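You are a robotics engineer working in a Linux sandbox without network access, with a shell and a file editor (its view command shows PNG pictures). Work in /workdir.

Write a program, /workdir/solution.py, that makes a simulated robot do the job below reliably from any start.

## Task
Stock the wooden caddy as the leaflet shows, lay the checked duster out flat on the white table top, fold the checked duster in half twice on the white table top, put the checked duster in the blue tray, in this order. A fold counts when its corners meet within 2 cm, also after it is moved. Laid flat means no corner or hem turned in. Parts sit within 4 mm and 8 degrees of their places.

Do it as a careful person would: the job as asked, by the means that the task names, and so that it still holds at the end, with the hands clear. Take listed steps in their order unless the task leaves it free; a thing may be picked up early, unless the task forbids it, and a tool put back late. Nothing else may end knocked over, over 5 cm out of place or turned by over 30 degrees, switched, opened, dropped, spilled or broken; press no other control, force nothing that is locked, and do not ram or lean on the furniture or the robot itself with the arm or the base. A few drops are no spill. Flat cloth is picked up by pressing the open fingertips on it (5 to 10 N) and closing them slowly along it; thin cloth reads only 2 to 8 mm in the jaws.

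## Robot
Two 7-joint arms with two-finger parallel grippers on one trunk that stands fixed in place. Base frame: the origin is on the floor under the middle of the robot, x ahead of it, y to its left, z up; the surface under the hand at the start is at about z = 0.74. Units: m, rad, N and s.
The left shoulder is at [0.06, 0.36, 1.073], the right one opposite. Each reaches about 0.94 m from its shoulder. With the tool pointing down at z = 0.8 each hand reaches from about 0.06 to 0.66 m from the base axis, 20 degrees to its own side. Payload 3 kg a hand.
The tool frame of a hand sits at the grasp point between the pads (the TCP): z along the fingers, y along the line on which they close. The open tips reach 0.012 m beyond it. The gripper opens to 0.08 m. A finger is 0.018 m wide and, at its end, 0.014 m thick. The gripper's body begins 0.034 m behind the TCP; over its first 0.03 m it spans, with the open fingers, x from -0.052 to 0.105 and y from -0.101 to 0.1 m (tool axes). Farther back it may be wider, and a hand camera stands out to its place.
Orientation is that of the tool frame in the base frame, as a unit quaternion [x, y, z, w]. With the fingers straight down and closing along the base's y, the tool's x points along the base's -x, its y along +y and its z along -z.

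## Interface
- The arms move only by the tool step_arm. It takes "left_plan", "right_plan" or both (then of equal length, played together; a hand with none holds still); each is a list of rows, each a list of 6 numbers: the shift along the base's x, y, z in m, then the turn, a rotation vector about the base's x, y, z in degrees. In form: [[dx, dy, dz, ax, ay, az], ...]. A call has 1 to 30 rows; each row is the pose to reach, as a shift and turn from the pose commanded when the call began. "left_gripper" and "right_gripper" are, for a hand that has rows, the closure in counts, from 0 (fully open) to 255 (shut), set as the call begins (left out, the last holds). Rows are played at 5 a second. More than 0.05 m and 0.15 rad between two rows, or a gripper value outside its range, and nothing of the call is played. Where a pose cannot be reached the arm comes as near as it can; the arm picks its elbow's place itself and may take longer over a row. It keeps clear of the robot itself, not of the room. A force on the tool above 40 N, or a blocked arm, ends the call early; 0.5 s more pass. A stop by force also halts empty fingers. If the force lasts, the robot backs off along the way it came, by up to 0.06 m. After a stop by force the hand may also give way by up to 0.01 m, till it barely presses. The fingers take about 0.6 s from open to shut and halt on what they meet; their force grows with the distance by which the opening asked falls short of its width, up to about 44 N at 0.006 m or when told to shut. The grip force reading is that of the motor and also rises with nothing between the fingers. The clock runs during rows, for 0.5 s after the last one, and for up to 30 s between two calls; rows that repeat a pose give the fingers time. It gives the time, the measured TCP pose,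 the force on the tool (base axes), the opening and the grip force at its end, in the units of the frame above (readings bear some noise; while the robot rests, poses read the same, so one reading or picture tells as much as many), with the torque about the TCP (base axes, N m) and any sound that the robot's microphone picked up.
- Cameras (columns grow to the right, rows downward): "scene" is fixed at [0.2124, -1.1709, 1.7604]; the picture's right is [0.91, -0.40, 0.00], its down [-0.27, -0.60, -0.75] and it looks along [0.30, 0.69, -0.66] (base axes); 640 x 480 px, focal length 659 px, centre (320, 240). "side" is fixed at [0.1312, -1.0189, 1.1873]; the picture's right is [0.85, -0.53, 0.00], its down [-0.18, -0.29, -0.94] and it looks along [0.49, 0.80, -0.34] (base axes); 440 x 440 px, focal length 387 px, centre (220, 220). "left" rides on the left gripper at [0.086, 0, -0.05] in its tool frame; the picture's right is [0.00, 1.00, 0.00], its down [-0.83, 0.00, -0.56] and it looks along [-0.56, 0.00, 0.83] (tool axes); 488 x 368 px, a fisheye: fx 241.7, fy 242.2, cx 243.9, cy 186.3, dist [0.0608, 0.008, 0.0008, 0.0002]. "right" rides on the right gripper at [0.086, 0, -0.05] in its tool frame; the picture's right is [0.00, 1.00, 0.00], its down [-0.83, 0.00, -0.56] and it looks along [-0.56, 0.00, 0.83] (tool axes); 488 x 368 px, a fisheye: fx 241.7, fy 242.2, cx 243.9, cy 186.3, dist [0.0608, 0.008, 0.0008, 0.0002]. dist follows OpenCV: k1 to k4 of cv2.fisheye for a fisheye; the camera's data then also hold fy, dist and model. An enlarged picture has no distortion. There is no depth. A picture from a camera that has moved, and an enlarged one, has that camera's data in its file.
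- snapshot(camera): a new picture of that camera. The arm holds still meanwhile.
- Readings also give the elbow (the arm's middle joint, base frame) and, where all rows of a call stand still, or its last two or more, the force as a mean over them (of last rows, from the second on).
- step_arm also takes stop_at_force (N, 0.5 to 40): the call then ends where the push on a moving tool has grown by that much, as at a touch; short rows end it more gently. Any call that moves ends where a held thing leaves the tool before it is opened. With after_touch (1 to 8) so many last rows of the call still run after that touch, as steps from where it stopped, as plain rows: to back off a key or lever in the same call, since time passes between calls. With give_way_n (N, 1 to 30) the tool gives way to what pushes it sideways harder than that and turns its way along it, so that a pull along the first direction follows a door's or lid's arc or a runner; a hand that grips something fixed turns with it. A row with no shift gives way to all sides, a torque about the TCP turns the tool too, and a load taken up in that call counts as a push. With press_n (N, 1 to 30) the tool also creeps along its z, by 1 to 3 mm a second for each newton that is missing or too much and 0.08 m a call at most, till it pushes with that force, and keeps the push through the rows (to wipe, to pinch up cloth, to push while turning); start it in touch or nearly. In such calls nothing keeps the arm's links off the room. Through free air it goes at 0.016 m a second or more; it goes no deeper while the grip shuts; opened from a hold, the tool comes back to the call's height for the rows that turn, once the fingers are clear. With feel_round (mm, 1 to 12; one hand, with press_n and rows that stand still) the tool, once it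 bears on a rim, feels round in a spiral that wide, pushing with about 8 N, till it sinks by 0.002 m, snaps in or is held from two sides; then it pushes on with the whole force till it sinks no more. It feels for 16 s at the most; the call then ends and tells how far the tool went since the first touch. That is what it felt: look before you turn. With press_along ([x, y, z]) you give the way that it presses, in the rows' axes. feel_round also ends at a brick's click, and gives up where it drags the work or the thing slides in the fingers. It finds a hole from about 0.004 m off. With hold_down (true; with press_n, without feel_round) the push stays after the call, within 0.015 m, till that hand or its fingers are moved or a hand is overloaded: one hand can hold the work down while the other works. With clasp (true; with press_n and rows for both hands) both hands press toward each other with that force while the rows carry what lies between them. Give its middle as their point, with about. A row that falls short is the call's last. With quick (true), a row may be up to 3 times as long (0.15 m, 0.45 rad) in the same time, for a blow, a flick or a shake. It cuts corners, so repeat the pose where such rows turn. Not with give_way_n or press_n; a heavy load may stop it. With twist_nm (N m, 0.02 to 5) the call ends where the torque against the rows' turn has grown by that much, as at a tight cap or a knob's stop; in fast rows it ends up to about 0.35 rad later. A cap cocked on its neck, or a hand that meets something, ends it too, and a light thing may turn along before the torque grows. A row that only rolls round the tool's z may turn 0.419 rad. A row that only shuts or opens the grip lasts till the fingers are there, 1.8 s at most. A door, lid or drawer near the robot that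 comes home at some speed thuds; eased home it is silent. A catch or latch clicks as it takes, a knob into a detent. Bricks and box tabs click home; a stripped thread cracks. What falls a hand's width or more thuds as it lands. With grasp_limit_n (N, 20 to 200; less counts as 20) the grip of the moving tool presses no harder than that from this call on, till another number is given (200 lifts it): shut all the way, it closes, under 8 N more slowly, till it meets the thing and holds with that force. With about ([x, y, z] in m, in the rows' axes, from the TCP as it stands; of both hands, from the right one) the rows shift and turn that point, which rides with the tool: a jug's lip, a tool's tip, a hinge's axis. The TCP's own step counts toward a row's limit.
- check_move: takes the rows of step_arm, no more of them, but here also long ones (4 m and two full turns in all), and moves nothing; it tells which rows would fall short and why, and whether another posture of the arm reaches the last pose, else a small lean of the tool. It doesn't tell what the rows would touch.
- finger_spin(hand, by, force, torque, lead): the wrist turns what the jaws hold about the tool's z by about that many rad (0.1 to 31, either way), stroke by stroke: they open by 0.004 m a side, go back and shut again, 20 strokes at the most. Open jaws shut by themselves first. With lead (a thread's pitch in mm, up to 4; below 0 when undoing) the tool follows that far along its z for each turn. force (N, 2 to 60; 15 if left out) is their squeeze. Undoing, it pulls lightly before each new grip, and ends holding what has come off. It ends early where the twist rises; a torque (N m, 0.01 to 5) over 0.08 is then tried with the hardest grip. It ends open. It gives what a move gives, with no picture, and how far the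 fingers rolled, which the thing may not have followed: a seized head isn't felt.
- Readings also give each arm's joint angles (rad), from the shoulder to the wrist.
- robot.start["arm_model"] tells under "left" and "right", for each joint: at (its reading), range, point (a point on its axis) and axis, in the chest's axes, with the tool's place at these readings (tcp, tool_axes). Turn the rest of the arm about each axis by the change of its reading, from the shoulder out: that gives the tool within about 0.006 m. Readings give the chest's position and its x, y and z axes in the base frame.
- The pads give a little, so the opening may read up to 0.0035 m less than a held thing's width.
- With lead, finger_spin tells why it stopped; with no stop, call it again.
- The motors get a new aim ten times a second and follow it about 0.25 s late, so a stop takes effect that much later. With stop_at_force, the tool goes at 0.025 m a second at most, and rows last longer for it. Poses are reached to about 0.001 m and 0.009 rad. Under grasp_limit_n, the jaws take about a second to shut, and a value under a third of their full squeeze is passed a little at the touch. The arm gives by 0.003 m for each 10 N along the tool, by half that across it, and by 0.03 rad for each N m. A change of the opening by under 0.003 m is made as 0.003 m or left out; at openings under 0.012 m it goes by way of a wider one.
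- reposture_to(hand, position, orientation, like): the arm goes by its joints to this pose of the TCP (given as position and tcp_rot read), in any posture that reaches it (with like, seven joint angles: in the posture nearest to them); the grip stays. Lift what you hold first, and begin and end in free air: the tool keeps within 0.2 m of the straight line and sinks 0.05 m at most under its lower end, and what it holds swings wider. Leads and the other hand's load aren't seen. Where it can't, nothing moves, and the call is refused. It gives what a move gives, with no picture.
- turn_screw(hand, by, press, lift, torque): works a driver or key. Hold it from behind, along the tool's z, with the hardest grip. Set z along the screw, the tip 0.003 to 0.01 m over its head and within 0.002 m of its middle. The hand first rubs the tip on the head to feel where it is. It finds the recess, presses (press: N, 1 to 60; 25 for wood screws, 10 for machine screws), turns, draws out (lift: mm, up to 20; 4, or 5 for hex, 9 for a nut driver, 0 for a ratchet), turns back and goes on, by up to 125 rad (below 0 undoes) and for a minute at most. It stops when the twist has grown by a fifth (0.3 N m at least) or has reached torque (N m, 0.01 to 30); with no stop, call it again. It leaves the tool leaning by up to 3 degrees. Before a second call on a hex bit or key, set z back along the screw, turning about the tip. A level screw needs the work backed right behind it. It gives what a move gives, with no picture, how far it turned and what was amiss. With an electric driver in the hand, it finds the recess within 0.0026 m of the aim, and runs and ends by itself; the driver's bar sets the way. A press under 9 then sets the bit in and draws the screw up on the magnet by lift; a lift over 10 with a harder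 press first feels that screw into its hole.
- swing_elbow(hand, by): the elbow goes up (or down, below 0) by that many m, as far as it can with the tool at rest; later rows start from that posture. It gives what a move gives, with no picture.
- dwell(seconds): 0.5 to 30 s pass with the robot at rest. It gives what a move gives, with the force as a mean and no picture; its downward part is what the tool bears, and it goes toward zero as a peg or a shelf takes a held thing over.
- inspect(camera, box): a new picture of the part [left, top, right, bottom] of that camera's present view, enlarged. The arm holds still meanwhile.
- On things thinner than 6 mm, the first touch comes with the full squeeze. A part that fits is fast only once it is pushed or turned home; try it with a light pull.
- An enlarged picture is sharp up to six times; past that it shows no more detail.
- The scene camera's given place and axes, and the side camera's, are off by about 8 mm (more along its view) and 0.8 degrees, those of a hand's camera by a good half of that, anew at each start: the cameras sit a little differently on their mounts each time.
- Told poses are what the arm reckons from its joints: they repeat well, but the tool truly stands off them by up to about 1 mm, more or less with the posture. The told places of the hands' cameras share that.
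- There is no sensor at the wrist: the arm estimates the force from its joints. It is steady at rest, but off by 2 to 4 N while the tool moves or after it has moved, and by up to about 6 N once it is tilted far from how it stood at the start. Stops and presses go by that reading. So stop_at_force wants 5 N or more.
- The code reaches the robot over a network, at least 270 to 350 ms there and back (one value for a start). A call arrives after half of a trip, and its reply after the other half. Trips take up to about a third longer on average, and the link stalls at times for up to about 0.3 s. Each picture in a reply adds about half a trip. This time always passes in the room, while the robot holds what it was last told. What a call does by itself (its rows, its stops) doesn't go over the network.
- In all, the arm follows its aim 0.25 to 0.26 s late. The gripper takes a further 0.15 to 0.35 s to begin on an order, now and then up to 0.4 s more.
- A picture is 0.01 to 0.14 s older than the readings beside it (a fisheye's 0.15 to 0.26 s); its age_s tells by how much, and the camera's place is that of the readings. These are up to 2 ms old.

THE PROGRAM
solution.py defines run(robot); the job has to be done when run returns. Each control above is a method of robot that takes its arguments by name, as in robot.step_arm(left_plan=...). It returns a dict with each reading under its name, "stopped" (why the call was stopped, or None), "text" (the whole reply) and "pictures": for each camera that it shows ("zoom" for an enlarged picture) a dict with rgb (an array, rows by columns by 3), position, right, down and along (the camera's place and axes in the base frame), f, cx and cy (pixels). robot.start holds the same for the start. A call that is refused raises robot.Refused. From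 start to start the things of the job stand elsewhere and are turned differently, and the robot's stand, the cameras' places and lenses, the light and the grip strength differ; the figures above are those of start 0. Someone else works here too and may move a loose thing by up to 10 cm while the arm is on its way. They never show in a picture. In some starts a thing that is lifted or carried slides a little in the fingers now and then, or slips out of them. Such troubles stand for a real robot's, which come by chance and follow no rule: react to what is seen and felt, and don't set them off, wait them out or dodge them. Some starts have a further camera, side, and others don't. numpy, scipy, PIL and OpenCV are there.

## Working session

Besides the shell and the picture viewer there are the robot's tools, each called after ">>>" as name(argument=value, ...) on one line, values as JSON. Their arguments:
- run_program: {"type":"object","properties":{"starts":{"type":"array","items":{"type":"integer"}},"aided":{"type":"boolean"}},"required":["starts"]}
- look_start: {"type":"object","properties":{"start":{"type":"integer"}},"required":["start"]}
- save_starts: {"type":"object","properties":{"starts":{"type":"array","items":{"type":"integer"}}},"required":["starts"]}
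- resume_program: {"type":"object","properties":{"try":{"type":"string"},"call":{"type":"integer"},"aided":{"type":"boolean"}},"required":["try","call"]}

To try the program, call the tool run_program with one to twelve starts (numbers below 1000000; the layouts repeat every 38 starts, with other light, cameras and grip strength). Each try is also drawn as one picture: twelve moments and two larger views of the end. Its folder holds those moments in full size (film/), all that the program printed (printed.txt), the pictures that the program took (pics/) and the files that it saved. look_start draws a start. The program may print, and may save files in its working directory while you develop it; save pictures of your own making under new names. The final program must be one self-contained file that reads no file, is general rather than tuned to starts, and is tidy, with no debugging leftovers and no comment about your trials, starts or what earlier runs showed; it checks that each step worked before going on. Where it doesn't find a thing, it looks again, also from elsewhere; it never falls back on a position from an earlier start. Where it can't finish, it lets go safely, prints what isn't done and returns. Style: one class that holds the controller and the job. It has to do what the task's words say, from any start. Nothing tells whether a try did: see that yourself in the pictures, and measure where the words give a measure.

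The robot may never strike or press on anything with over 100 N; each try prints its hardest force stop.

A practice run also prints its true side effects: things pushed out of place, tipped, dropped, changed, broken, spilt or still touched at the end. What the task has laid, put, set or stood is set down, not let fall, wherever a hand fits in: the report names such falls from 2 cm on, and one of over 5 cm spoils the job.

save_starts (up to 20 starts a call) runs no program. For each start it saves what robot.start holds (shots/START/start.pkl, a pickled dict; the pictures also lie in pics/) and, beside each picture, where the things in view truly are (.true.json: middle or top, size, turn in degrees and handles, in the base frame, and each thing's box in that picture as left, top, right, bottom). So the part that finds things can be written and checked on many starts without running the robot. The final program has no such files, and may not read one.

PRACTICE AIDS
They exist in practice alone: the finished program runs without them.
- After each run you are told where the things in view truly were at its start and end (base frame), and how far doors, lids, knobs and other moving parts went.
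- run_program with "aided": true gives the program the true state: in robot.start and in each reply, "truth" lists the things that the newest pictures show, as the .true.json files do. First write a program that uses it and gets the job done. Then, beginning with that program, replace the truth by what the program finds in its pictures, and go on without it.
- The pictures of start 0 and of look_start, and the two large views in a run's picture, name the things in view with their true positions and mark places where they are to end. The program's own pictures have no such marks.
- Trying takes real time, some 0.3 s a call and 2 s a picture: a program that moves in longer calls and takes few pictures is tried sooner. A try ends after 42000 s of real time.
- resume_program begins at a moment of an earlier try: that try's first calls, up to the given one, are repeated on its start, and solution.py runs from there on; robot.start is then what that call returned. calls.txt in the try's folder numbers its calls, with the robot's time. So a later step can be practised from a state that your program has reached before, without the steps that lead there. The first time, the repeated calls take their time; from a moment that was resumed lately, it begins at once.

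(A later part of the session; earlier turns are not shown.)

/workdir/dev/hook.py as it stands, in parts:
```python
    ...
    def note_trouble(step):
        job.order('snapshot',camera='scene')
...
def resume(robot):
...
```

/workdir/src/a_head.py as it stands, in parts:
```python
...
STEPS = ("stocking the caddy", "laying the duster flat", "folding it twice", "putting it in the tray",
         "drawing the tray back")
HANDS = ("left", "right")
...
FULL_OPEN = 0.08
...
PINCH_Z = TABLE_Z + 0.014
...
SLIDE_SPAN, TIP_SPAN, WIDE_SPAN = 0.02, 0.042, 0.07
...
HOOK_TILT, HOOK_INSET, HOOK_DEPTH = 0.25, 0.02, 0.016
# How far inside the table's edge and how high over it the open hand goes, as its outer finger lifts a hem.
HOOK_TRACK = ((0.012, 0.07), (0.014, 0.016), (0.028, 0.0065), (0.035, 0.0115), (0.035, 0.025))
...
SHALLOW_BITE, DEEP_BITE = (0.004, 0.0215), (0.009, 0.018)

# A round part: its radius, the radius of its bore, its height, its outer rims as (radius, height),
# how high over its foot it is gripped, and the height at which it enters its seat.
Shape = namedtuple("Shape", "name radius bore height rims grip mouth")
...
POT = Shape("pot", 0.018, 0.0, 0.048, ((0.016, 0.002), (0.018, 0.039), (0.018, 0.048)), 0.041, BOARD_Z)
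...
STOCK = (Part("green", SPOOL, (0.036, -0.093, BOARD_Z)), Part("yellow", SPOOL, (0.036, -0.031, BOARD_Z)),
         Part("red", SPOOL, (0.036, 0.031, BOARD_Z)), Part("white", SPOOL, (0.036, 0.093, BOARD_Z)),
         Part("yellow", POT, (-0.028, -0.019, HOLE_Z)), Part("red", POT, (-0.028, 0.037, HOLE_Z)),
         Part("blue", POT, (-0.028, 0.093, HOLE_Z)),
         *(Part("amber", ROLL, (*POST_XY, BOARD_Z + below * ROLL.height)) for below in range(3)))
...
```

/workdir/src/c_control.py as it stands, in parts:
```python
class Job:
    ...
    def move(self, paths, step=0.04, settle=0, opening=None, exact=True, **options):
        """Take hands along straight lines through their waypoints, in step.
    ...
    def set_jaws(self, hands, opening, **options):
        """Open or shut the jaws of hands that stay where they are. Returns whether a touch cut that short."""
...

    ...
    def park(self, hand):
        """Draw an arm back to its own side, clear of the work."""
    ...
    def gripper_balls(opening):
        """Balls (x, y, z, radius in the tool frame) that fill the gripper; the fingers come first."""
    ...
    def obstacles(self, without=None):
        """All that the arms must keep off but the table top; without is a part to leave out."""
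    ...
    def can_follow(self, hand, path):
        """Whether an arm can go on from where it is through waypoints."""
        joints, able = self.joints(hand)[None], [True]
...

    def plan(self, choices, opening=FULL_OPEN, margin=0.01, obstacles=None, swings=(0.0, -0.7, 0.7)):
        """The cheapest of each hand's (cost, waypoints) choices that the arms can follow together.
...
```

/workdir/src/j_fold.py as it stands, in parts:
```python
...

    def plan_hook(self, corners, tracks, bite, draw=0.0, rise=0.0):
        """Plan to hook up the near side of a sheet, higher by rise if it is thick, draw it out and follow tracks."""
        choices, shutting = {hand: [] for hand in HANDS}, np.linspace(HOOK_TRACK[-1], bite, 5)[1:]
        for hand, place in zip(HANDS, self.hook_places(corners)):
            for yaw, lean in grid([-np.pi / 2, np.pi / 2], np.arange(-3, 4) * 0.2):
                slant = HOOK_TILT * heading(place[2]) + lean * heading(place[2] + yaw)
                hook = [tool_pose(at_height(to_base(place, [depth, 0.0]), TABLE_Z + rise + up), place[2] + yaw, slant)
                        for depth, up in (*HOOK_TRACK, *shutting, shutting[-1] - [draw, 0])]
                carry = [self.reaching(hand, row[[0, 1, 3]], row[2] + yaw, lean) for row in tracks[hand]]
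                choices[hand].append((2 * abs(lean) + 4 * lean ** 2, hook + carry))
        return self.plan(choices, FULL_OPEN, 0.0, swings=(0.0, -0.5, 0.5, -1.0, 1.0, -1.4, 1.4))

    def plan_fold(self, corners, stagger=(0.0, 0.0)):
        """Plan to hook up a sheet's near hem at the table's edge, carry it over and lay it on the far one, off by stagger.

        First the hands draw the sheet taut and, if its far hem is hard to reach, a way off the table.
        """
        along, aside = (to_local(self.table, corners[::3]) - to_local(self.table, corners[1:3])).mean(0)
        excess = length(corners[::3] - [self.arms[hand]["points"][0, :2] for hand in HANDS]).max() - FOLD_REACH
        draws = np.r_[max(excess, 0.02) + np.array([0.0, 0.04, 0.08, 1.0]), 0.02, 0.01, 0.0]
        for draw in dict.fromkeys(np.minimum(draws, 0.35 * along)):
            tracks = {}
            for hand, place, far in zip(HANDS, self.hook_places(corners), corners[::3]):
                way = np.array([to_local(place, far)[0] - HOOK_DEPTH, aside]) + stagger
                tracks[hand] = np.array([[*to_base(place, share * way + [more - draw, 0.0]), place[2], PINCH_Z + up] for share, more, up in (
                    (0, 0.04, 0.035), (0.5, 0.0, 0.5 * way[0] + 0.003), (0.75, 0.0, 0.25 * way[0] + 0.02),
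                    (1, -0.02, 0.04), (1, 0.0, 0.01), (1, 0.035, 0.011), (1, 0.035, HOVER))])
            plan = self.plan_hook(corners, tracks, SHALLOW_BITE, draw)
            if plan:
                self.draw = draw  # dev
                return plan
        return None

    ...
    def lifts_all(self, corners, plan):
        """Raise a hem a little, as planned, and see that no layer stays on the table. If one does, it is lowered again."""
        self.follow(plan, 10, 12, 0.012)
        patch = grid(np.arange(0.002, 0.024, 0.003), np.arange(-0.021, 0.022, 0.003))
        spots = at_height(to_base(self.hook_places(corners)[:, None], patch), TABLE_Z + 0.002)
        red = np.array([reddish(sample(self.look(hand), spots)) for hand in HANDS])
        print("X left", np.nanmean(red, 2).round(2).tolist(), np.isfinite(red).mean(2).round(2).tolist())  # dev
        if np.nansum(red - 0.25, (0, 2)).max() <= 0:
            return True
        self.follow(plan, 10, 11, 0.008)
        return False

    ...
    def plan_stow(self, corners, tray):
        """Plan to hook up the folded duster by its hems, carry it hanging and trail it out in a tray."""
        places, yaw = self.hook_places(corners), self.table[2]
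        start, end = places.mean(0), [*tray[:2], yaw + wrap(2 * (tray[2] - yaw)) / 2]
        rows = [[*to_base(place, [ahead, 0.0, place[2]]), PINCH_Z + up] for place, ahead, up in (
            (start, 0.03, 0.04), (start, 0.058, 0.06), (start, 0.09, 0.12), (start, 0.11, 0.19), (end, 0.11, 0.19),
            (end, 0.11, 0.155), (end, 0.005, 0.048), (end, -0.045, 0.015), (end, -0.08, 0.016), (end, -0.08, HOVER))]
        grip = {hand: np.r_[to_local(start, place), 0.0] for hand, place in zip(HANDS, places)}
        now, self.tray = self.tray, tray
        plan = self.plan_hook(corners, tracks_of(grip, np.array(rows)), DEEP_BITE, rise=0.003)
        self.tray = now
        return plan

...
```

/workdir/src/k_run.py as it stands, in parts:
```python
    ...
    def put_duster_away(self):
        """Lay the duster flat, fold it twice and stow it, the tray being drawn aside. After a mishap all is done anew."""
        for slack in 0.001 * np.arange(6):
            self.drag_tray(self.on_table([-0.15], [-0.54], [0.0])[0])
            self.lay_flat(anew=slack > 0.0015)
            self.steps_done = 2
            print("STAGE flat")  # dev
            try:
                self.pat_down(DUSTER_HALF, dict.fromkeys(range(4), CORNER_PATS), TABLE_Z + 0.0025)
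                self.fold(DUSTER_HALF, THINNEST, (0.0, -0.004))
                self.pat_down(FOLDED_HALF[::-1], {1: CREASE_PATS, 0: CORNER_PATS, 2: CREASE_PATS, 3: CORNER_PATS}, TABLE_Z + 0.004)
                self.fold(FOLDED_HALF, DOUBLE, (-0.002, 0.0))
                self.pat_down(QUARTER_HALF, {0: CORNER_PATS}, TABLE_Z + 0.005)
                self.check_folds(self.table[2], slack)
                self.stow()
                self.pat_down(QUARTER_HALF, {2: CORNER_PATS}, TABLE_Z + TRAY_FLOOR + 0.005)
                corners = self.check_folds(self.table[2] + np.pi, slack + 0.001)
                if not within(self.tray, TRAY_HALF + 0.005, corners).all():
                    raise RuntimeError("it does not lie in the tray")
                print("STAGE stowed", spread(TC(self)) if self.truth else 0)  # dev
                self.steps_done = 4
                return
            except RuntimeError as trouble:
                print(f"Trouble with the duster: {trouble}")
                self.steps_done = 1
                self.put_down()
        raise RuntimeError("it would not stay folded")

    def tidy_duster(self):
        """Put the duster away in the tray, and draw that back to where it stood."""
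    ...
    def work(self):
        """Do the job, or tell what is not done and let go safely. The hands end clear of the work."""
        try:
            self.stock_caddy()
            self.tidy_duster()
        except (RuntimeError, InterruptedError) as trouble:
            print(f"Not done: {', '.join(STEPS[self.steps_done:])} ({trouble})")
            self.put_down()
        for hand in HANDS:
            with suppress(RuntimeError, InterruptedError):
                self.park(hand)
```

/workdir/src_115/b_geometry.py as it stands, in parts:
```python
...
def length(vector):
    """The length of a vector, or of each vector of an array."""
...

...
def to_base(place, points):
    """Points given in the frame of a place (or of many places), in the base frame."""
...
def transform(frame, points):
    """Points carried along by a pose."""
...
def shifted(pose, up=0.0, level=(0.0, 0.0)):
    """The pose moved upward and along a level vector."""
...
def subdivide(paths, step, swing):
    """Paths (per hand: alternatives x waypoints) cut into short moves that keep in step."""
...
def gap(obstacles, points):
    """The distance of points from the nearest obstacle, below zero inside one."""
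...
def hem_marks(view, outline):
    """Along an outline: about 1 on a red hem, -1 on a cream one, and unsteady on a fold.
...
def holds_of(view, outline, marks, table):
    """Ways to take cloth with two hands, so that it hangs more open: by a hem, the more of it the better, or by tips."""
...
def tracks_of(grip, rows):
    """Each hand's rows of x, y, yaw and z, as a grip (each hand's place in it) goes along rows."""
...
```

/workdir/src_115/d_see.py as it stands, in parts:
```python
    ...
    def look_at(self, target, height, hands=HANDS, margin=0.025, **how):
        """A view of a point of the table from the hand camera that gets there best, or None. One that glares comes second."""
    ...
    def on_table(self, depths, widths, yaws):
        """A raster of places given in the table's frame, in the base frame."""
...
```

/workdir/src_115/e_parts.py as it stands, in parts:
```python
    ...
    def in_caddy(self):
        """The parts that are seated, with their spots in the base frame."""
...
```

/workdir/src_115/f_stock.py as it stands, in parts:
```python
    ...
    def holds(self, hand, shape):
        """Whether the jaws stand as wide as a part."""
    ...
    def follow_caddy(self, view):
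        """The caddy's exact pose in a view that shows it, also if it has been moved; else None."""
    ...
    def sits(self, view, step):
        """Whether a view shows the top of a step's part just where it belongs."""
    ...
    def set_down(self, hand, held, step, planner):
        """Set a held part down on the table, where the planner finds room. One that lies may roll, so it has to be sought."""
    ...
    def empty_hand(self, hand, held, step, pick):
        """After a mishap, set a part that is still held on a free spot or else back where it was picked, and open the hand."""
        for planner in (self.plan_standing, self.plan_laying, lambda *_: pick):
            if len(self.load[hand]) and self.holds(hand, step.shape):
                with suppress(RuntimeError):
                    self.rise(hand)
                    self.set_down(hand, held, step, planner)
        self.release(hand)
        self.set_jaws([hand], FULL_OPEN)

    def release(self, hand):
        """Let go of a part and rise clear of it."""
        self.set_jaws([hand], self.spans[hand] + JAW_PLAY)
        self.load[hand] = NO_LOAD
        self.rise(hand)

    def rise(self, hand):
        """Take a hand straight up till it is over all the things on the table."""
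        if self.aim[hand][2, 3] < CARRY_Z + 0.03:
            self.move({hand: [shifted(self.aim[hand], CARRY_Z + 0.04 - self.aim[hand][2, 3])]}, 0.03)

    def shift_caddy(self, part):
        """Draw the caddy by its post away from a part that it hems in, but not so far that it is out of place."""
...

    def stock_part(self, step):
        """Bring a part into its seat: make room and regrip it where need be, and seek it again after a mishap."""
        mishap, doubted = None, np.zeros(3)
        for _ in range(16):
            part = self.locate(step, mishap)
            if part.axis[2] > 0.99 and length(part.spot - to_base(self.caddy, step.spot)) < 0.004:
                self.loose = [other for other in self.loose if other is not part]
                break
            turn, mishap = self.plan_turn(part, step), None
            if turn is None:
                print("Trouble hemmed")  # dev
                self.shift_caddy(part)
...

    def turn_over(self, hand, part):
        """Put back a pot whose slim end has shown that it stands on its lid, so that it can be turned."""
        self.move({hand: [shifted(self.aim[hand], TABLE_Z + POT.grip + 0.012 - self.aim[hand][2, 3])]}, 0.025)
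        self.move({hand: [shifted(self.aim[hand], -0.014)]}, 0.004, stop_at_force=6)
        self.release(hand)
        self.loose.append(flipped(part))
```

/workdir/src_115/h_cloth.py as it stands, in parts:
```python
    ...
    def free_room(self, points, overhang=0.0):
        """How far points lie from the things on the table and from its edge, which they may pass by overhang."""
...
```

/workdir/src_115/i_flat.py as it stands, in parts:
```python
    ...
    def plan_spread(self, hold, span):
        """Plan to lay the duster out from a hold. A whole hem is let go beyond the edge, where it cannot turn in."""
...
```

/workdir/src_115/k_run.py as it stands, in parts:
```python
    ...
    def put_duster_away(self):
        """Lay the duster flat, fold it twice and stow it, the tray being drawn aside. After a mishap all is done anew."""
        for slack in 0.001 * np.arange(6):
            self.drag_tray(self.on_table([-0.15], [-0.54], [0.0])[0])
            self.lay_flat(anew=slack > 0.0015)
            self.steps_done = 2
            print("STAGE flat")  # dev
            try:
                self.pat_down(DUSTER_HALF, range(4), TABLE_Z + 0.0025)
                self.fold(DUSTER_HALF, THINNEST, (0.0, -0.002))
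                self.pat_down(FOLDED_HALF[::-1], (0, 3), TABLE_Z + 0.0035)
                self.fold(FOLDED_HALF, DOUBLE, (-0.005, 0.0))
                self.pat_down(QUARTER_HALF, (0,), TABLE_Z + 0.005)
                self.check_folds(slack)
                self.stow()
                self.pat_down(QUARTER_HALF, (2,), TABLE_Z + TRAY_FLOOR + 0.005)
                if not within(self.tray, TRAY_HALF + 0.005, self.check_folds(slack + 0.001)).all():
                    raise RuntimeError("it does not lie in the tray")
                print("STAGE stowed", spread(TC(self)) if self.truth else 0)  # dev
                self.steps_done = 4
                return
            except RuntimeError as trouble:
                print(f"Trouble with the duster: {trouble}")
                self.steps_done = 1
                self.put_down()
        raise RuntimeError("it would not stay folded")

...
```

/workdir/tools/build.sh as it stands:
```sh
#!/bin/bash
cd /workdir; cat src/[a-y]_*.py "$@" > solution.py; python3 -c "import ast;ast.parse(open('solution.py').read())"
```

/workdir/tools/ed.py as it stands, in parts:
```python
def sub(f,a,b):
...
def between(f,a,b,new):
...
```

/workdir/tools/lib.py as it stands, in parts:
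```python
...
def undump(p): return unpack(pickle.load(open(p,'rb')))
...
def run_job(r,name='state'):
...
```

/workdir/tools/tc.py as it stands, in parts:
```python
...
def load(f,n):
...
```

```bash
cd /workdir; sed -n 320,346p runs/118_start267/log.txt | grep -v "snap\|insp" | cut -c1-220; grep -n "def caddy_obstacles" -A22 src/*.py | cut -c1-170
```

```text
  DUSTER 2 [[0.551, -0.003], [0.549, -0.099], [0.557, -0.424], [0.565, -0.359]] adj [ 96. 325.  65. 356.] 0.788 0.39
  lies [  -9.  -65.  -52. -111.   72.   59.] [-0.09 -0.22 -0.66  0.27]
  holds 0.79 0.76 1.01
  lay 1.13 left right [ 0.7383 -0.1864 -0.1668] in inf 0.6
  act H1.0 [ 0.7383 -0.1864 -0.1668]
#255 495.4/651 repo  l n0 p[0.5016, -0.0564, 0.8406] f[-0.3, 1.4, 1.1] w0.0801 dq 0.02 
#256 498.3/653 repo  r n0 p[0.5519, -0.405, 0.8409] f[-1.1, -0.1, 1.4] w0.0416 dq 0.00 
#257 501.5/656 step  l n6 p[0.5017, -0.0562, 0.7614] f[-1.8, 0.9, 1.8] w0.042 r n6 p[0.5518, -0.4048, 0.7613] f[-0.6, -0.5, 1.1] w0.0416  
#258 504.0/666 step  l n9 p[0.5021, -0.0561, 0.7548] f[-1.1, 1.3, 2.0] w0.042  stop_at_force stopped in row 8 (left hand): the force on the tool changed by as much as was asked; the commanded pose now lies on the row's l
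#259 506.2/674 step  r n9 p[0.5521, -0.4048, 0.7559] f[-0.3, 0.0, 1.9] w0.0416  stop_at_force stopped in row 6 (right hand): the force on the tool changed by as much as was asked; the commanded pose now lies on the row's
#260 507.7/680 step  l n3 p[0.5021, -0.0562, 0.7545] f[-0.9, 1.6, 4.3] w0.042 r n3 p[0.5522, -0.4049, 0.7555] f[-1.3, -0.3, 5.3] w0.0416  stop_at_force 
#261 513.6/702 step  l n1 p[0.5025, -0.0569, 0.7549] f[-1.4, 0.7, 4.7] w0.0049 r n1 p[0.5523, -0.4049, 0.7562] f[-0.6, -0.3, 4.9] w0.0053  stop_at_force 
#262 515.6/709 step  l n3 p[0.5019, -0.0563, 0.7622] f[-1.0, -0.3, 1.0] w0.0028 r n3 p[0.5518, -0.4046, 0.7627] f[-1.0, -0.7, 1.4] w0.0049  
#263 520.2/731 step  l n19 p[0.3514, 0.0579, 1.0356] f[-1.4, 1.4, 0.2] w0.0024 r n19 p[0.293, -0.2904, 1.0397] f[0.5, -0.5, 0.6] w0.0035  
#264 522.5/739 step  l n13 p[0.3559, 0.0813, 1.0362] f[-1.6, -2.8, 1.5] w0.0024 r n13 p[0.2891, -0.3131, 1.0396] f[-0.1, 2.6, 0.3] w0.0035  stop_at_force stopped in row 7 (left hand): the force on the tool changed by as 
#265 523.6/743 step  l n1 p[0.3547, 0.0755, 1.0351] f[-1.3, -0.9, 1.0] w0.0024 r n1 p[0.2901, -0.3085, 1.0394] f[-0.7, 1.6, 0.3] w0.0035  
  taut 0.388
#266 529.7/771 step  l n25 p[0.7251, 0.0334, 0.7941] f[-0.2, 0.7, -0.1] w0.0024 r n25 p[0.6607, -0.35, 0.7937] f[-1.3, 1.6, 0.1] w0.0035  
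  MOVED checked duster [0.673, -0.159, 0.765] [0.722, -0.167, 0.752] None None tilt None
#267 532.1/783 step  l n8 p[0.774, 0.0255, 0.7718] f[0.4, 0.0, -0.9] w0.0024 r n8 p[0.7093, -0.3578, 0.7663] f[0.3, 1.5, 0.7] w0.0035  
#268 533.6/788 step  l n1 p[0.774, 0.0254, 0.7717] f[0.7, 1.0, -1.0] w0.0416 r n1 p[0.7093, -0.358, 0.7662] f[0.1, 0.4, 0.6] w0.0416  
#269 535.4/792 step  l n4 p[0.7742, 0.0262, 0.8513] f[-0.6, 1.0, 0.7] w0.0416 r n4 p[0.7095, -0.3586, 0.8462] f[-0.5, -0.4, 0.8] w0.0416  
#270 539.2/794 repo  l n0 p[0.3749, 0.4573, 1.0395] f[-1.0, 0.7, 0.3] w0.0416 dq 0.01 
#271 542.1/796 repo  r n0 p[0.6092, -0.1641, 1.1423] f[-0.3, -1.3, -0.2] w0.0416 dq 0.02 
  DUSTER 3 [[0.777, 0.063], [0.65, -0.019], [0.698, -0.385], [0.605, -0.295]] adj [152. 369. 130. 397.] 0.771 0.45
src/e_parts.py:3:    def caddy_obstacles(self, without=None):
src/e_parts.py-4-        """The caddy, the parts and the crumpled duster, which yields about the part left out, as obstacles.
src/e_parts.py-5-
src/e_parts.py-6-        Till the caddy is found, the whole table counts as that high.
src/e_parts.py-7-        """
src/e_parts.py-8-        if self.caddy is None:
src/e_parts.py-9-            return [block(self.table, TABLE_HALF, POST_Z)]
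src/e_parts.py-10-        heap = np.array(self.heap)
src/e_parts.py-11-        for cloth in heap if without is not None else ():
src/e_parts.py-12-            cloth[5] -= max(without.shape.radius + 0.012 - side_gap(cloth, middle_of(without)), 0)
src/e_parts.py-13-        return [block(self.caddy, BOARD_HALF, BOARD_Z),
src/e_parts.py-14-                block([*to_base(self.caddy, POST_XY), 0.0], (0, 0), POST_Z, POST_RADIUS),
src/e_parts.py-15-                *(block([*to_base(self.caddy, part.spot)[:2], 0.0], (0, 0), PEG_Z, PEG_RADIUS)
src/e_parts.py-16-                  for part in STOCK if part.shape is SPOOL),
src/e_parts.py-17-                *(block_of(part) for part in self.loose + self.in_caddy() if part is not without), *heap]
src/e_parts.py-18-
src/e_parts.py-19-    def in_caddy(self):
src/e_parts.py-20-        """The parts that are seated, with their spots in the base frame."""
src/e_parts.py-21-        return [part._replace(spot=to_base(self.caddy, part.spot)) for part in self.seated]
src/e_parts.py-22-
src/e_parts.py-23-    def find_caddy(self, views, places):
src/e_parts.py-24-        """Find the caddy by its pattern of colours, searching from places. Tells whether it was seen."""
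src/e_parts.py-25-        marks = {"amber": [at_height(grid([-0.06, 0.0, 0.06], [-0.118, -0.06, 0.005, 0.063, 0.118]), BOARD_Z)]}
```

```bash
cd /workdir/tools; cat > t.py <<'E'
from lib import *
r='../runs/118_start267'; j=run_job(r,'dust02'); d=undump(r+'/dust02.pkl')
for h in HANDS: j.park(h)
v=d['views'][-1]; v['whole']=v['image']; j.duster_view=v; o=np.array(d['outline'])
H=holds_of(v,o,hem_marks(v,o),j.table); print([round(h.merit,2) for h in H])
hold=max(H,key=lambda h:h.merit); c,plan,end=j.plan_spread(hold,TIP_SPAN)
print(hold.spots)
B=j.gripper_balls(TIP_SPAN)
P=plan['left']['path']; off=np.array([0.774,0.0255])-P[-2][:2,3]; print('off',off)
for p in P[5:]:
    p=shifted(p,0,off); g=gap(j.obstacles(),transform(p,B[:,:3])[None])[0]-B[:,3]; print(p[:3,3],'x',p[:3,0],'y',p[:3,1],round(g.min(),4),g.argmin())
F=subdivide({'left':np.array([[shifted(p,0,off) for p in P[5:]]])},0.01,0.1)['left'][0]
G=np.array([gap(j.obstacles(),transform(p,B[:,:3])[None])[0]-B[:,3] for p in F]); k=np.unravel_index(G.argmin(),G.shape); print(G.min(),F[k[0]][:3,3],B[k[1]])
print([ (p.colour,p.spot) for p in j.in_caddy()][6])
E
python3 t.py
```

```text
[np.float64(0.78), np.float64(0.92), np.float64(1.17)]
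  lay 1.13 left right [ 0.7383 -0.1864 -0.1668] in inf 0.6
[[ 0.5519 -0.4049]
 [ 0.5022 -0.056 ]]
off [0.0064 0.0381]
[0.358  0.0955 1.0359] x [0.166  0.9861 0.    ] y [ 0.9861 -0.166   0.    ] 0.4201 23
[0.358  0.0955 0.814 ] x [0.166  0.9861 0.    ] y [ 0.9861 -0.166   0.    ] 0.2256 16
[0.4073 0.0872 0.794 ] x [0.166  0.9861 0.    ] y [ 0.9861 -0.166   0.    ] 0.1766 16
[0.7247 0.0338 0.794 ] x [0.166  0.9861 0.    ] y [ 0.9861 -0.166   0.    ] 0.0462 23
[0.7691 0.0263 0.798 ] x [ 0.168   0.9851 -0.0376] y [ 0.9801 -0.1628  0.1136] 0.048 23
[0.774  0.0255 0.772 ] x [ 0.1705  0.9838 -0.056 ] y [ 0.9725 -0.1588  0.1701] 0.0213 23
[0.774  0.0255 0.852 ] x [ 0.1705  0.9838 -0.056 ] y [ 0.9725 -0.1588  0.1701] 0.0946 16
0.02126156806465954 [0.774  0.0255 0.772 ] [ 0.089  0.    -0.067  0.021]
('blue', array([0.7525, 0.1413, 0.746 ]))
```

```bash
cd /workdir; cat src/g_look.py; grep -n "def look_at" -A32 src/d_see.py | cut -d- -f2- | cut -c1-170; sed -n '/def fit_caddy/,/def fit_part/p;/def missing/,$p' src/e_parts.py | head -150
```

```text
    # ------------------------------------------------------------ seeing the duster

    def on_fittings(self, view):
        """The pixels of a view that the stocked caddy and the leaflet take up."""
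        return covered(view, [hull_of_block(block(self.caddy, BOARD_HALF, POST_Z))]) | self.on_leaflet(view)

    def duster_outline(self, views):
        """The duster's outline (anticlockwise, a point every 2 mm) in views, and whether the last shows it whole."""
        raster = level_grid(self.table, 0.8, 0.002, TABLE_Z + 0.002)
        layers = []
        for view in views:
            layer = sample(view, raster, np.where(self.on_fittings(view), np.float32("nan"), redness(view["image"])))
            layer[unit(view["frame"][:3, 3] - raster)[..., 2] < 0.55] = np.nan
            layers.append(layer - np.nanpercentile(layer[within(self.table, TABLE_HALF, raster) & (layer > -0.1)], 35))
        red = np.fmin.reduce(layers)
        checks = cv2.morphologyEx(np.uint8(red > 0.09), cv2.MORPH_OPEN, disc(1))
        border = largest_patch(checks, 12)
        if len(border[0]) < 130:
            return None, False
        return evenly(raster[border][:, :2], 0.002), not ndimage.maximum_filter(np.isnan(layers[-1]), 11)[border].any()

    @staticmethod
    def sharpen(view, outline):
        """An outline drawn anew from an enlarged view, in which even the cream checks are warmer than the table."""
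        raster = level_grid(outline.mean(0), 0.36, 0.0015, TABLE_Z + 0.002)
        red, green, blue = np.moveaxis(np.log(sample(view, raster, cv2.GaussianBlur(view["image"], (0, 0), 1.2)) + 8), -1, 0)
        inside = cv2.fillPoly(np.zeros(red.shape, np.uint8), [np.int32((outline - raster[0, 0, :2]) / 0.0015)], 1)
        near, tones = cv2.dilate(inside, disc(13)) > 0, np.nan_to_num(np.dstack([red - blue, -green]))
        tones -= np.median(tones[~near & (red > 4.4)], 0)
        bare = np.float32(~near & (np.abs(tones) < [0.08, 0.4]).all(-1))[..., None].repeat(2, -1)
        tones -= cv2.GaussianBlur(tones * bare, (0, 0), 12) / (cv2.GaussianBlur(bare, (0, 0), 12) + 1e-3)
        warmth, shade = np.moveaxis(tones, -1, 0)
        warm = warmth > np.maximum(0.3 * cv2.dilate(warmth, disc(3)), np.maximum(0.35 * shade, 0.035))
        cloth = cv2.morphologyEx(np.uint8(np.where(np.isnan(red), inside, near & warm)), cv2.MORPH_OPEN, disc(1))
        cloth = np.uint8(ndimage.binary_propagation(cloth & inside, mask=cloth))
        return evenly(raster[largest_patch(cloth, 8)][:, :2], 0.002)

    def see_duster(self, aside=0.0):
        """The duster's outline, seen from above where it last lay or, failing that, sought over the whole table.

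        aside turns the camera, for a second opinion.
        """
        views, outline = [], None
        for turn, beyond in ((0.0, 0.04), (0.0, 0.07), (-0.8, 0.04), (0.8, 0.0), (-1.4, 0.07)):
            yaw = self.table[2] + turn + aside
            view = self.look_at(self.duster + beyond * heading(yaw), 0.47, slant=0.15 + 2 * beyond, yaw=yaw)
            views += [] if view is None else [view]
            outline, whole = self.duster_outline(views) if views else (None, False)
            if outline is None:
                outline, whole = self.duster_outline(self.survey(0.05 * turn))[0], False
            if outline is not None:
                self.duster = (outline.min(0) + outline.max(0)) / 2
            if whole:
                views = [self.enlarge(view, at_height(self.duster, TABLE_Z), length(outline - self.duster).max() + 0.02)]
                outline = self.sharpen(views[0], outline)
                break
        if outline is None:
            raise RuntimeError("the duster was not found")
        self.note_duster(views, outline)  # dev
        self.duster_view = views[-1]
        return outline
59:    def look_at(self, target, height, hands=HANDS, margin=0.025, **how):
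        """A view of a point of the table from the hand camera that gets there best, or None. One that glares comes second."""
        plans = [self.plan({hand: self.viewpoints(hand, target, height, **how)}, margin=margin) for hand in hands]
        costs = [plan[hand]["cost"] + length(target[:2] - self.arms[hand]["points"][0, :2]) if plan else np.inf
                 for hand, plan in zip(hands, plans)]
        for k in np.argsort(np.add(costs, [9 * (np.max(self.gains.get(hand, 1.0)) < GLARE_GAIN) for hand in hands]))[:np.isfinite(costs).sum()]:
            with suppress(RuntimeError):
                self.take_up(plans[k])
                return self.look(hands[k])
        return None

    @staticmethod
    def track_features(views, centre):
        """The pixels (views x features, NaN if lost) of small features of the things about a centre."""
        step, level = 0.001, TABLE_Z + 0.025
        raster = level_grid(centre, 0.26, step, level)
        pictures, valid = [], []
        for view in views:
            grey = np.log(sample(view, raster)[..., 1] + 15)
            seen = np.isfinite(grey)
            grey = np.where(seen, grey, np.nanmean(grey))
            detail = cv2.GaussianBlur(grey, (0, 0), 1.0) - cv2.GaussianBlur(grey, (0, 0), 8.0)
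            pictures.append(np.clip(128 + 110 * detail, 0, 255).astype(np.uint8))
            valid.append(ndimage.minimum_filter(seen, 25, mode="constant").astype(np.uint8))
        first = cv2.goodFeaturesToTrack(pictures[0], 250, 0.02, 8, mask=valid[0], blockSize=9)
        if first is None:
            raise RuntimeError("the camera shows nothing to take its bearings by")
        tracks = [first[:, 0]]
        for picture, seen in zip(pictures[1:], valid[1:]):
            there, found, _ = cv2.calcOpticalFlowPyrLK(pictures[0], picture, first, None, winSize=(15, 15), maxLevel=3)
            back, _, _ = cv2.calcOpticalFlowPyrLK(picture, pictures[0], there, None, winSize=(15, 15), maxLevel=3)
            good = (found[:, 0] > 0) & (length(back - first)[:, 0] < 0.3)
            good &= ndimage.map_coordinates(seen, there[:, 0, ::-1].T, order=0) > 0
    def fit_caddy(self, view):
        """The caddy's exact pose in a view, or None if it is not seen about where it stood."""
        outline = along_sides(at_height(rectangle(BOARD_HALF), BOARD_Z))
        strokes = [np.stack([outline[:-4], outline[4:]], 1), rim([*POST_XY, POST_Z], POST_RADIUS - 0.0025, 20)]
        for part in STOCK[:-3]:
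            if part in self.seated:
                strokes.append(rim(np.add(part.spot, [0, 0, part.shape.height]), part.shape.radius))
            elif part.shape is SPOOL:
                strokes.append(rim(part.spot, DISC_RADIUS))
            else:
                strokes += [rim([*part.spot[:2], BOARD_Z], HOLE_RADIUS), rim([DOT_X, part.spot[1], BOARD_Z], DOT_RADIUS)]
        start = upright([*self.caddy[:2], 0.0], self.caddy[2])
        pose, share = fit_edges(view, np.vstack(strokes), start, (0.005, 0.005, 0, 0, 0, 0.05))
        self.share = share  # dev
        if share < 0.35:
            return None
        self.caddy = np.array([*pose[:2, 3], bearing(pose[:2, 0])])
        return pose

    def find_heap(self, views):
        """Find the crumpled duster, as the largest patch of reddish checks, and keep it as an obstacle."""
        spots = level_grid(self.table, 0.78, 0.004, TABLE_Z + 0.02)
        votes = []
        for view in views:
            vote = sample(view, spots, reddish(view["image"]) * ~self.on_leaflet(view))
            votes.append(np.where(unit(view["frame"][:3, 3] - spots)[..., 2] > 0.65, vote - 0.4, np.nan))
        checks = (np.nansum(votes, 0) > 0) & within(self.table, TABLE_HALF, spots) & ~within(self.caddy, BOARD_HALF, spots)
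        patches, count = ndimage.label(ndimage.binary_closing(checks, iterations=2))
        if count:
            patch = np.float32(spots[patches == 1 + np.bincount(patches.ravel())[1:].argmax(), :2])
            self.duster, way = line_through(patch)
            self.heap = [block([*middle, np.radians(turn)], np.array(sides) / 2 - 0.01, HEAP_Z, 0.016)
                         for middle, sides, turn in map(cv2.minAreaRect, np.array_split(patch[np.argsort(patch @ way)], 4))]

    def accounted_for(self, view, colour):
        """The pixels of a view where things already known may show a colour."""
        hulls = [hull_of(part) for part in self.loose + self.in_caddy() if colour in (part.colour, "white")]
        for part in STOCK:
            if part.colour == colour and part.shape is not ROLL:
                radius = DISC_RADIUS if part.shape is SPOOL else HOLE_RADIUS
                hulls.append(circle(to_base(self.caddy, [*part.spot[:2], BOARD_Z]), radius + 0.002))
            if part[:2] == (colour, POT):
                hulls.append(circle(to_base(self.caddy, [DOT_X, part.spot[1], BOARD_Z]), DOT_RADIUS + 0.002))
        if colour == "amber":
            hulls += [hull_of_block(wood) for wood in self.caddy_obstacles()[:6]]
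        if colour == "blue":
            hulls.append(hull_of_block(block(self.tray, TRAY_HALF, TABLE_Z + TRAY_HEIGHT), 0.005))
        if colour in ("red", "white"):
            hulls += map(hull_of_block, self.heap)
        beyond_table = colour in ("blue", "white") and ~within(self.table, TABLE_HALF - 0.006, ground(view))
        return covered(view, hulls) | beyond_table

    def on_leaflet(self, view):
        """The pixels of a view that the leaflet takes up."""
        return covered(view, [] if self.leaflet is None else [to_base(self.leaflet, along_sides(self.leaflet_card()))])

    def part_marks(self, view, raster, colour, shape):
        """How well a view bears out that a part's top lies at each point of a 2 mm raster; NaN if it cannot tell."""
        share = tint(view["image"], colour) * (colour == "white" or ~self.accounted_for(view, colour))
        layers = np.dstack([share, view["image"].max(-1), self.on_leaflet(view)])
        share, value, on_card = np.moveaxis(np.nan_to_num(sample(view, raster, layers), nan=-1.0), -1, 0)
        usable = (value >= 0) & (unit(view["frame"][:3, 3] - raster)[..., 2] > 0.55)
        if self.leaflet is not None:
            usable &= (on_card <= 0) | (to_local(self.leaflet, raster)[..., 0] < 0.01)
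        radius, bore = shape.radius / 0.002, shape.bore / 0.002
        face = (bore + 1 if bore else -1, radius - 1)
        light = np.maximum(ring_mean(value, *face), 1)
        if colour == "white":
            beyond = np.clip((ring_mean(value, radius + 1, radius + 3) / light - 0.8) / 0.3, 0, 1)
        else:
            beyond = ring_mean(share, radius + 1, radius + 3)
        if shape is SPOOL:
            middle = np.clip(1.5 * ring_mean(value, -1, bore - 1) / light - 0.6, 0, 1)
        else:
            middle = ring_mean(share, -1, bore - 1) if bore else np.abs(ring_mean(value, -1, 2) / light - 1)
        usable = ring_mean(np.float32(usable), -1, radius + 2) > 0.98
        usable &= within(self.table, TABLE_HALF - 0.005, raster) & ~within(self.caddy, BOARD_HALF, raster)
        return np.where(usable, ring_mean(share, *face) - 0.6 * beyond - 1.2 * middle, np.nan)

    def find_parts(self, views):
        """Bring the list of standing parts up to date, as far as views show the table."""
        eyes = np.array([view["frame"][:3, 3] for view in views])
        reach = 1.4 * (eyes[:, 2:] - TABLE_Z) + 0.02
        low = np.clip((to_local(self.table, eyes) - reach).min(0), -TABLE_HALF - 0.05, TABLE_HALF - 0.1)
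        high = np.clip((to_local(self.table, eyes) + reach).max(0), low + 0.1, TABLE_HALF + 0.03)
        spots = to_base(self.table, np.stack(np.meshgrid(*map(np.arange, low, high, (0.002, 0.002))), -1))
        for colour, shape in dict.fromkeys(part[:2] for part in STOCK):
            before = [part for part in self.loose if part[:2] == (colour, shape) and stands(part)]
            self.loose = [part for part in self.loose if part[:2] != (colour, shape) or not stands(part)]
            wanted = self.missing(colour, shape)
            if wanted <= 0:
                continue
            raster = at_height(spots, TABLE_Z + shape.height)
            marks = np.array([self.part_marks(view, raster, colour, shape) for view in views])
            weights = length(eyes[:, None, None] - raster) ** -6 * np.isfinite(marks)
            marks, seen = np.nansum(marks * weights, 0) / (weights.sum(0) + 1e-9), spots[weights.any(0)]
            found = []
            while len(found) < wanted and marks.max() > 0.6:
                peak = np.unravel_index(marks.argmax(), marks.shape)
                pose, _ = self.fit_part(views[weights[(..., *peak)].argmax()], shape,
                                        upright(at_height(spots[peak], TABLE_Z)), (0.003, 0.003, 0, 0, 0, 0))
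                self.marks = getattr(self, "marks", []) + [round(float(marks.max()), 2)]  # dev
                found.append(Part(colour, shape, pose[:3, 3]))
                marks[length(spots - spots[peak]) < 1.8 * shape.radius] = 0
            found += [part for part in before if (length(seen - part.spot[:2]) < 0.008).sum() < 45
                      and all(length(part.spot - new.spot) > 0.03 for new in found)]
            self.loose += found[:wanted]

    def missing(self, colour, shape):
    def missing(self, colour, shape):
        """How many parts of a sort are neither seated nor known to be anywhere else."""
        """How many parts of a sort are neither seated nor known to be anywhere else."""
        wanted, known = ([part[:2] for part in parts].count((colour, shape)) for parts in (STOCK, self.seated + self.loose))
        wanted, known = ([part[:2] for part in parts].count((colour, shape)) for parts in (STOCK, self.seated + self.loose))
        return wanted - known
        return wanted - known


    @staticmethod
    @staticmethod
    def fit_part(view, shape, pose, freedom, reaches=(4, 2.5, 2)):
    def fit_part(view, shape, pose, freedom, reaches=(4, 2.5, 2)):
        """The exact pose of a part whose foot is about at pose, and how well its edges bear that out."""
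        eye = transform(np.linalg.inv(pose), view["frame"][:3, 3])
        foot = rim([0, 0, shape.rims[0][1]], shape.rims[0][0], 90)
        strokes = [foot[unit(foot[:, 0, :2]) @ eye[:2] > shape.radius + 0.3 * length(eye[:2])],
                   rim([0, 0, shape.height], shape.radius, 60)]
        strokes += [rim([0, 0, shape.height], shape.bore, 20)] if shape.bore else []
        return fit_edges(view, np.vstack(strokes), pose, freedom, reaches)

    def stray_signs(self, view, colour):
        """From 0 to 1 for each pixel: whether it shows a thing of a colour that is not accounted for.

        A white spool is told from the table by its ridges.
        """
        image, known = view["image"], self.accounted_for(view, colour)
        signs = np.nan_to_num(tint(image, colour))
        if colour == "amber":
            known &= covered(view, map(hull_of, self.loose + self.in_caddy())) | (image[..., 2] > 0.38 * image[..., 0])
        if colour == "white":
            grey = np.log(view["whole"].mean(-1) + 20)
            detail = np.abs(cv2.GaussianBlur(grey, (0, 0), 0.6) - cv2.GaussianBlur(grey, (0, 0), 1.5))
            neutral = np.ptp(image, axis=-1) < 0.16 * image.max(-1) + 6
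            edges = np.uint8((detail > 0.02) & ndimage.minimum_filter(neutral & ~known, 7))
            backdrop = covered(view, [to_base(place, along_sides(at_height(rectangle(half - 0.004), z)))
                                      for place, half, z in ((self.caddy, BOARD_HALF, BOARD_Z),
                                                             (self.tray, TRAY_HALF - 0.008, TABLE_Z))])
            signs = np.float32((cv2.morphologyEx(edges, cv2.MORPH_CLOSE, disc(6)) > 0) | (backdrop & neutral))
        return signs * ~(known | ndimage.maximum_filter(self.on_leaflet(view), round(0.035 * view["focal"][0])))
```

```bash
cd /workdir; ls -d src_*; grep -h "HOOK_TRACK =\|BITE\b.*=" src_1*/a_head.py runs/112_start191/solution.py | cut -c1-200; grep -n "def plan_hook" -A12 runs/112_start191/solution.py | cut -c1-170
```

```text
src_060
src_074
src_078
src_080
src_087
src_091
src_094
src_100
src_101
src_107
src_112
src_115
HOOK_TRACK = ((0.008, 0.07), (0.008, 0.0065), (0.028, 0.0065), (0.035, 0.0115), (0.035, 0.025),
HOOK_TRACK = ((0.008, 0.07), (0.008, 0.0065), (0.028, 0.0065), (0.035, 0.0115), (0.035, 0.025),
HOOK_TRACK = ((0.008, 0.07), (0.008, 0.0065), (0.028, 0.0065), (0.035, 0.0115), (0.035, 0.025),
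HOOK_TRACK = ((0.008, 0.07), (0.008, 0.0065), (0.028, 0.0065), (0.035, 0.0115), (0.035, 0.025),
HOOK_TRACK = ((0.008, 0.07), (0.008, 0.0065), (0.028, 0.0065), (0.035, 0.0115), (0.035, 0.025),
HOOK_TRACK = ((0.008, 0.07), (0.008, 0.0065), (0.028, 0.0065), (0.035, 0.0115), (0.035, 0.025),
2315:    def plan_hook(self, corners, tracks, draw=0.0, rise=0.0):
2316-        """Plan to hook up the near side of a sheet, higher by rise if it is thick, draw it out and follow tracks."""
2317-        choices = {hand: [] for hand in HANDS}
2318-        for hand, place in zip(HANDS, self.hook_places(corners)):
2319-            for yaw, lean in grid([-np.pi / 2, np.pi / 2], np.arange(-3, 4) * 0.2):
2320-                slant = HOOK_TILT * heading(place[2]) + lean * heading(place[2] + yaw)
2321-                hook = [tool_pose(at_height(to_base(place, [depth, 0.0]), TABLE_Z + rise + up), place[2] + yaw, slant)
2322-                        for depth, up in (*HOOK_TRACK, HOOK_TRACK[-1] - [draw, 0])]
2323-                carry = [self.reaching(hand, row[[0, 1, 3]], row[2] + yaw, lean) for row in tracks[hand]]
2324-                choices[hand].append((2 * abs(lean) + 4 * lean ** 2, hook + carry))
2325-        return self.plan(choices, FULL_OPEN, 0.0, swings=(0.0, -0.5, 0.5, -1.0, 1.0, -1.4, 1.4))
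2326-
2327-    def plan_fold(self, corners, stagger=(0.0, 0.0)):
```

```bash
cd /workdir; cp -r src src_118; python3 - <<'E'
exec(open('tools/ed.py').read())
between('src/a_head.py',"# How far inside the table's edge and how high over it the open hand goes","\n# A round part",'''# How far inside the table's edge and how high over it a hand goes, as its outer finger lifts a hem and, on the last
# leg, the jaws shut: on the very hem for a fold, and on enough cloth to catch all four layers for stowing it.
FOLD_HOOK = ((0.012, 0.07), (0.014, 0.016), (0.028, 0.0065), (0.035, 0.0115), (0.035, 0.025), (0.004, 0.0215))
STOW_HOOK = ((0.008, 0.073), (0.008, 0.011), (0.025, 0.009), (0.035, 0.014), (0.035, 0.028), (0.009, 0.021))
''')
sub('src/j_fold.py','''    def plan_hook(self, corners, tracks, bite, draw=0.0, rise=0.0):
        """Plan to hook up the near side of a sheet, higher by rise if it is thick, draw it out and follow tracks."""
        choices, shutting = {hand: [] for hand in HANDS}, np.linspace(HOOK_TRACK[-1], bite, 5)[1:]
''','''    def plan_hook(self, corners, stroke, tracks, draw=0.0):
        """Plan to hook up the near side of a sheet with a stroke, draw it out and follow tracks."""
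        choices, shutting = {hand: [] for hand in HANDS}, np.linspace(*stroke[-2:], 5)
''')
sub('src/j_fold.py','TABLE_Z + rise + up), place[2] + yaw, slant)','TABLE_Z + up), place[2] + yaw, slant)')
sub('src/j_fold.py','(*HOOK_TRACK, *shutting,','(*stroke[:-2], *shutting,')
sub('src/j_fold.py','self.plan_hook(corners, tracks, SHALLOW_BITE, draw)','self.plan_hook(corners, FOLD_HOOK, tracks, draw)')
sub('src/j_fold.py','self.plan_hook(corners, tracks_of(grip, np.array(rows)), DEEP_BITE, rise=0.003)','self.plan_hook(corners, STOW_HOOK, tracks_of(grip, np.array(rows)))')
sub('src/j_fold.py','''np.nanmean(red, 2).round(2).tolist(), np''','''np.nansum(red, 2).round(2).tolist(), np''')
sub('src/k_run.py','(0.0, -0.004))','(0.0, -0.002))')
sub('src/k_run.py','''            self.steps_done = 2
''','''            self.reseat_pots()
            self.steps_done = 2
''')
sub('src/f_stock.py','''    def stock_part(self, step):
        """Bring a part into its seat: make room and regrip it where need be, and seek it again after a mishap."""
        mishap, doubted = None, np.zeros(3)
''','''    def stock_part(self, step, mishap=None):
        """Bring a part into its seat: make room and regrip it where need be, and seek it about the spot of a mishap."""
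        doubted = np.zeros(3)
''')
sub('src/f_stock.py','''    def turn_over(self, hand, part):''','''    def reseat_pots(self):
        """See that the work on the duster has tilted no pot in its hole, and seat any such pot anew."""
        view = self.look_at(self.caddy[:2], 0.24, slant=0.2)
        if view is None or self.follow_caddy(view) is None:
            print("Trouble caddy unseen")  # dev
            return
        for step in [step for step in STOCK if step.shape is POT and not self.sits(view, step)]:
            print("Trouble pot tilted")  # dev
            self.seated = [other for other in self.seated if other is not step]
            with suppress(RuntimeError):
                self.stock_part(step, to_base(self.caddy, step.spot))

    def turn_over(self, hand, part):''')
sub('src/f_stock.py','''                    self.set_down(hand, held, step, planner)
        self.release(hand)
        self.set_jaws([hand], FULL_OPEN)
''','''                    self.set_down(hand, held, step, planner)
        if len(self.load[hand]) and self.holds(hand, step.shape):
            self.lower_nearby(hand)
        self.release(hand)
        self.set_jaws([hand], FULL_OPEN)

    def lower_nearby(self, hand):
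        """Lower a part, just as it is held, onto the nearest spot with room that the hand gets to in a straight line."""
        spots, here = self.on_table(np.arange(-0.22, 0.23, 0.04), np.arange(-0.54, 0.55, 0.04), [0.0])[:, :2], self.aim[hand]
        for spot in spots[np.argsort(length(spots - here[:2, 3]) - 10 * np.minimum(self.free_room(spots), 0.13))][:60]:
            over, down = (shifted(here, up, spot - here[:2, 3]) for up in (0.0, PINCH_Z - here[2, 3]))
            if self.can_follow(hand, [over, down]):
                self.move({hand: [over]}, exact=False)
                self.move({hand: [down]}, 0.005, exact=False, stop_at_force=6)
                return
''')
sub('src/k_run.py','''            self.tidy_duster()
''','''            self.tidy_duster()
            if len(self.seated) < len(STOCK):
                print(f"Not done: {STEPS[0]} (a pot no longer sits in its place)")
''')
E
cat tools/ed.py; sed -n 72,84p src/a_head.py; cat dev/i2.py; grep -n "STAGE flat" -B3 runs/118_start267/log.txt | cut -c1-120; grep "^#" runs/118_start267/log.txt | awk '{print $1}' | sed -n '1p;$p'; grep -B6 "STAGE flat" runs/118_start267/log.txt | cut -c1-60
```

```text
def sub(f,a,b):
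    f='/workdir/'+f; s=open(f).read(); assert s.count(a)==1,(f,a,s.count(a)); open(f,'w').write(s.replace(a,b))
def between(f,a,b,new):
    f='/workdir/'+f; s=open(f).read(); i=s.index(a); j=s.index(b,i) if b else len(s); open(f,'w').write(s[:i]+new+s[j:])
# How far inside the table's edge and how high over it a hand goes, as its outer finger lifts a hem and, on the last
# leg, the jaws shut: on the very hem for a fold, and on enough cloth to catch all four layers for stowing it.
FOLD_HOOK = ((0.012, 0.07), (0.014, 0.016), (0.028, 0.0065), (0.035, 0.0115), (0.035, 0.025), (0.004, 0.0215))
STOW_HOOK = ((0.008, 0.073), (0.008, 0.011), (0.025, 0.009), (0.035, 0.014), (0.035, 0.028), (0.009, 0.021))

# A round part: its radius, the radius of its bore, its height, its outer rims as (radius, height),
# how high over its foot it is gripped, and the height at which it enters its seat.
Shape = namedtuple("Shape", "name radius bore height rims grip mouth")
SPOOL = Shape("spool", 0.022, 0.0058, 0.044, ((0.022, 0.0), (0.022, 0.044)), 0.033, PEG_Z)
POT = Shape("pot", 0.018, 0.0, 0.048, ((0.016, 0.002), (0.018, 0.039), (0.018, 0.048)), 0.041, BOARD_Z)
ROLL = Shape("tape roll", 0.027, 0.017, 0.019, ((0.027, 0.0), (0.027, 0.019)), 0.02, POST_Z)

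# A part: where its foot is and which way its axis points. The leaflet's steps give that in the caddy's frame.
def run(robot):
    job=resume(robot); job.draw=0
    def stop(): raise KeyboardInterrupt
    job.put_down=job.stow=stop
    try:
        job.put_duster_away()
    except BaseException: traceback.print_exc(file=sys.stdout)
451-  DUSTER 7 [[0.747, 0.0], [0.436, 0.048], [0.366, -0.354], [0.661, -0.387]] adj [315. 408. 298. 397.] 0.769 1.0
452-  lies [ 4.  4.  5.  6. 10.  3.] [ 1.03 -0.98 -0.85  0.88]
453-  flat True
454:STAGE flat
#1
#586
#351 749.4/1239 repo  r n0 p[0.4891, -0.1593, 1.1427] f[0.1,
#352 749.4/1240 snap right  
#353 749.4/1241 insp right  
  DUSTER 7 [[0.747, 0.0], [0.436, 0.048], [0.366, -0.354], [
  lies [ 4.  4.  5.  6. 10.  3.] [ 1.03 -0.98 -0.85  0.88]
  flat True
STAGE flat
```

```bash
cd /workdir; python3 tools/states.py runs/118_start267:dust07; cat > dev/p1.py <<'E'
def run(robot):
    job=resume(robot); job.draw=0
    try:
        job.reseat_pots(); job.note_trouble(STOCK[6]); job.reseat_pots()
        for h in HANDS: job.park(h)
    except BaseException: traceback.print_exc(file=sys.stdout)
E
tools/build.sh dev/hook.py dev/states.py dev/p1.py
```

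```text
runs/118_start267 call 353
```

>>> resume_program(try="118_start267", call=353, aided=true)

```text
start 267: the program ran to its end; ended at 825 s after 42 calls; force stops 0; side effects: none; picture: runs/119_start267/film.png
truly, at the start (base frame, m): wooden caddy middle [0.748, 0.236, 0.78], turned 76.0 degrees; white sleeving spool middle [0.554, 0.506, 0.762], turned 127.0 degrees; red sleeving spool middle [0.744, 0.442, 0.762], turned -60.0 degrees; yellow sleeving spool middle [0.618, 0.288, 0.762], turned -131.0 degrees; green sleeving spool middle [0.652, 0.484, 0.762], turned 44.0 degrees; blue terminal pot middle [0.59, 0.214, 0.764], turned 10.0 degrees; red terminal pot middle [0.598, 0.036, 0.764], turned -86.0 degrees; yellow terminal pot middle [0.877, 0.49, 0.764], turned 155.0 degrees; amber tape roll middle [0.519, 0.108, 0.749], turned -40.0 degrees; amber tape roll middle [0.583, 0.406, 0.749], turned 106.0 degrees; amber tape roll middle [0.875, 0.399, 0.749], turned 94.0 degrees; checked duster middle [0.687, -0.141, 0.766], its own corners [[0.574, -0.076, 0.741], [0.688, -0.132, 0.741], [0.79, -0.191, 0.741], [0.66, -0.113, 0.805]], 17% lying open; white table top top [0.73, -0.124, 0.74], turned -100.0 degrees; tray top [0.639, -0.534, 0.744], turned -87.0 degrees
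truly, at the end (base frame, m): wooden caddy middle [0.75, 0.238, 0.78], turned 75.0 degrees; white sleeving spool middle [0.69, 0.158, 0.78], turned 163.0 degrees; red sleeving spool middle [0.708, 0.218, 0.78], turned -70.0 degrees; yellow sleeving spool middle [0.724, 0.277, 0.78], turned -111.0 degrees; green sleeving spool middle [0.739, 0.336, 0.78], turned 2.0 degrees; blue terminal pot middle [0.753, 0.141, 0.77], turned 172.0 degrees; red terminal pot middle [0.768, 0.196, 0.77], turned -36.0 degrees; yellow terminal pot middle [0.781, 0.249, 0.77], turned 98.0 degrees; amber tape roll middle [0.803, 0.315, 0.767], turned -4.0 degrees; amber tape roll middle [0.803, 0.316, 0.786], turned 87.0 degrees; amber tape roll middle [0.804, 0.316, 0.805], turned 84.0 degrees; checked duster middle [0.555, -0.177, 0.741], its own corners [[0.747, 0.0, 0.741], [0.436, 0.048, 0.755], [0.366, -0.354, 0.741], [0.661, -0.387, 0.769]], 100% lying open; white table top top [0.73, -0.124, 0.74], turned -100.0 degrees; tray top [0.492, -0.631, 0.744], turned -100.0 degrees; blue tray middle [0.492, -0.631, 0.757], turned -100.0 degrees
```

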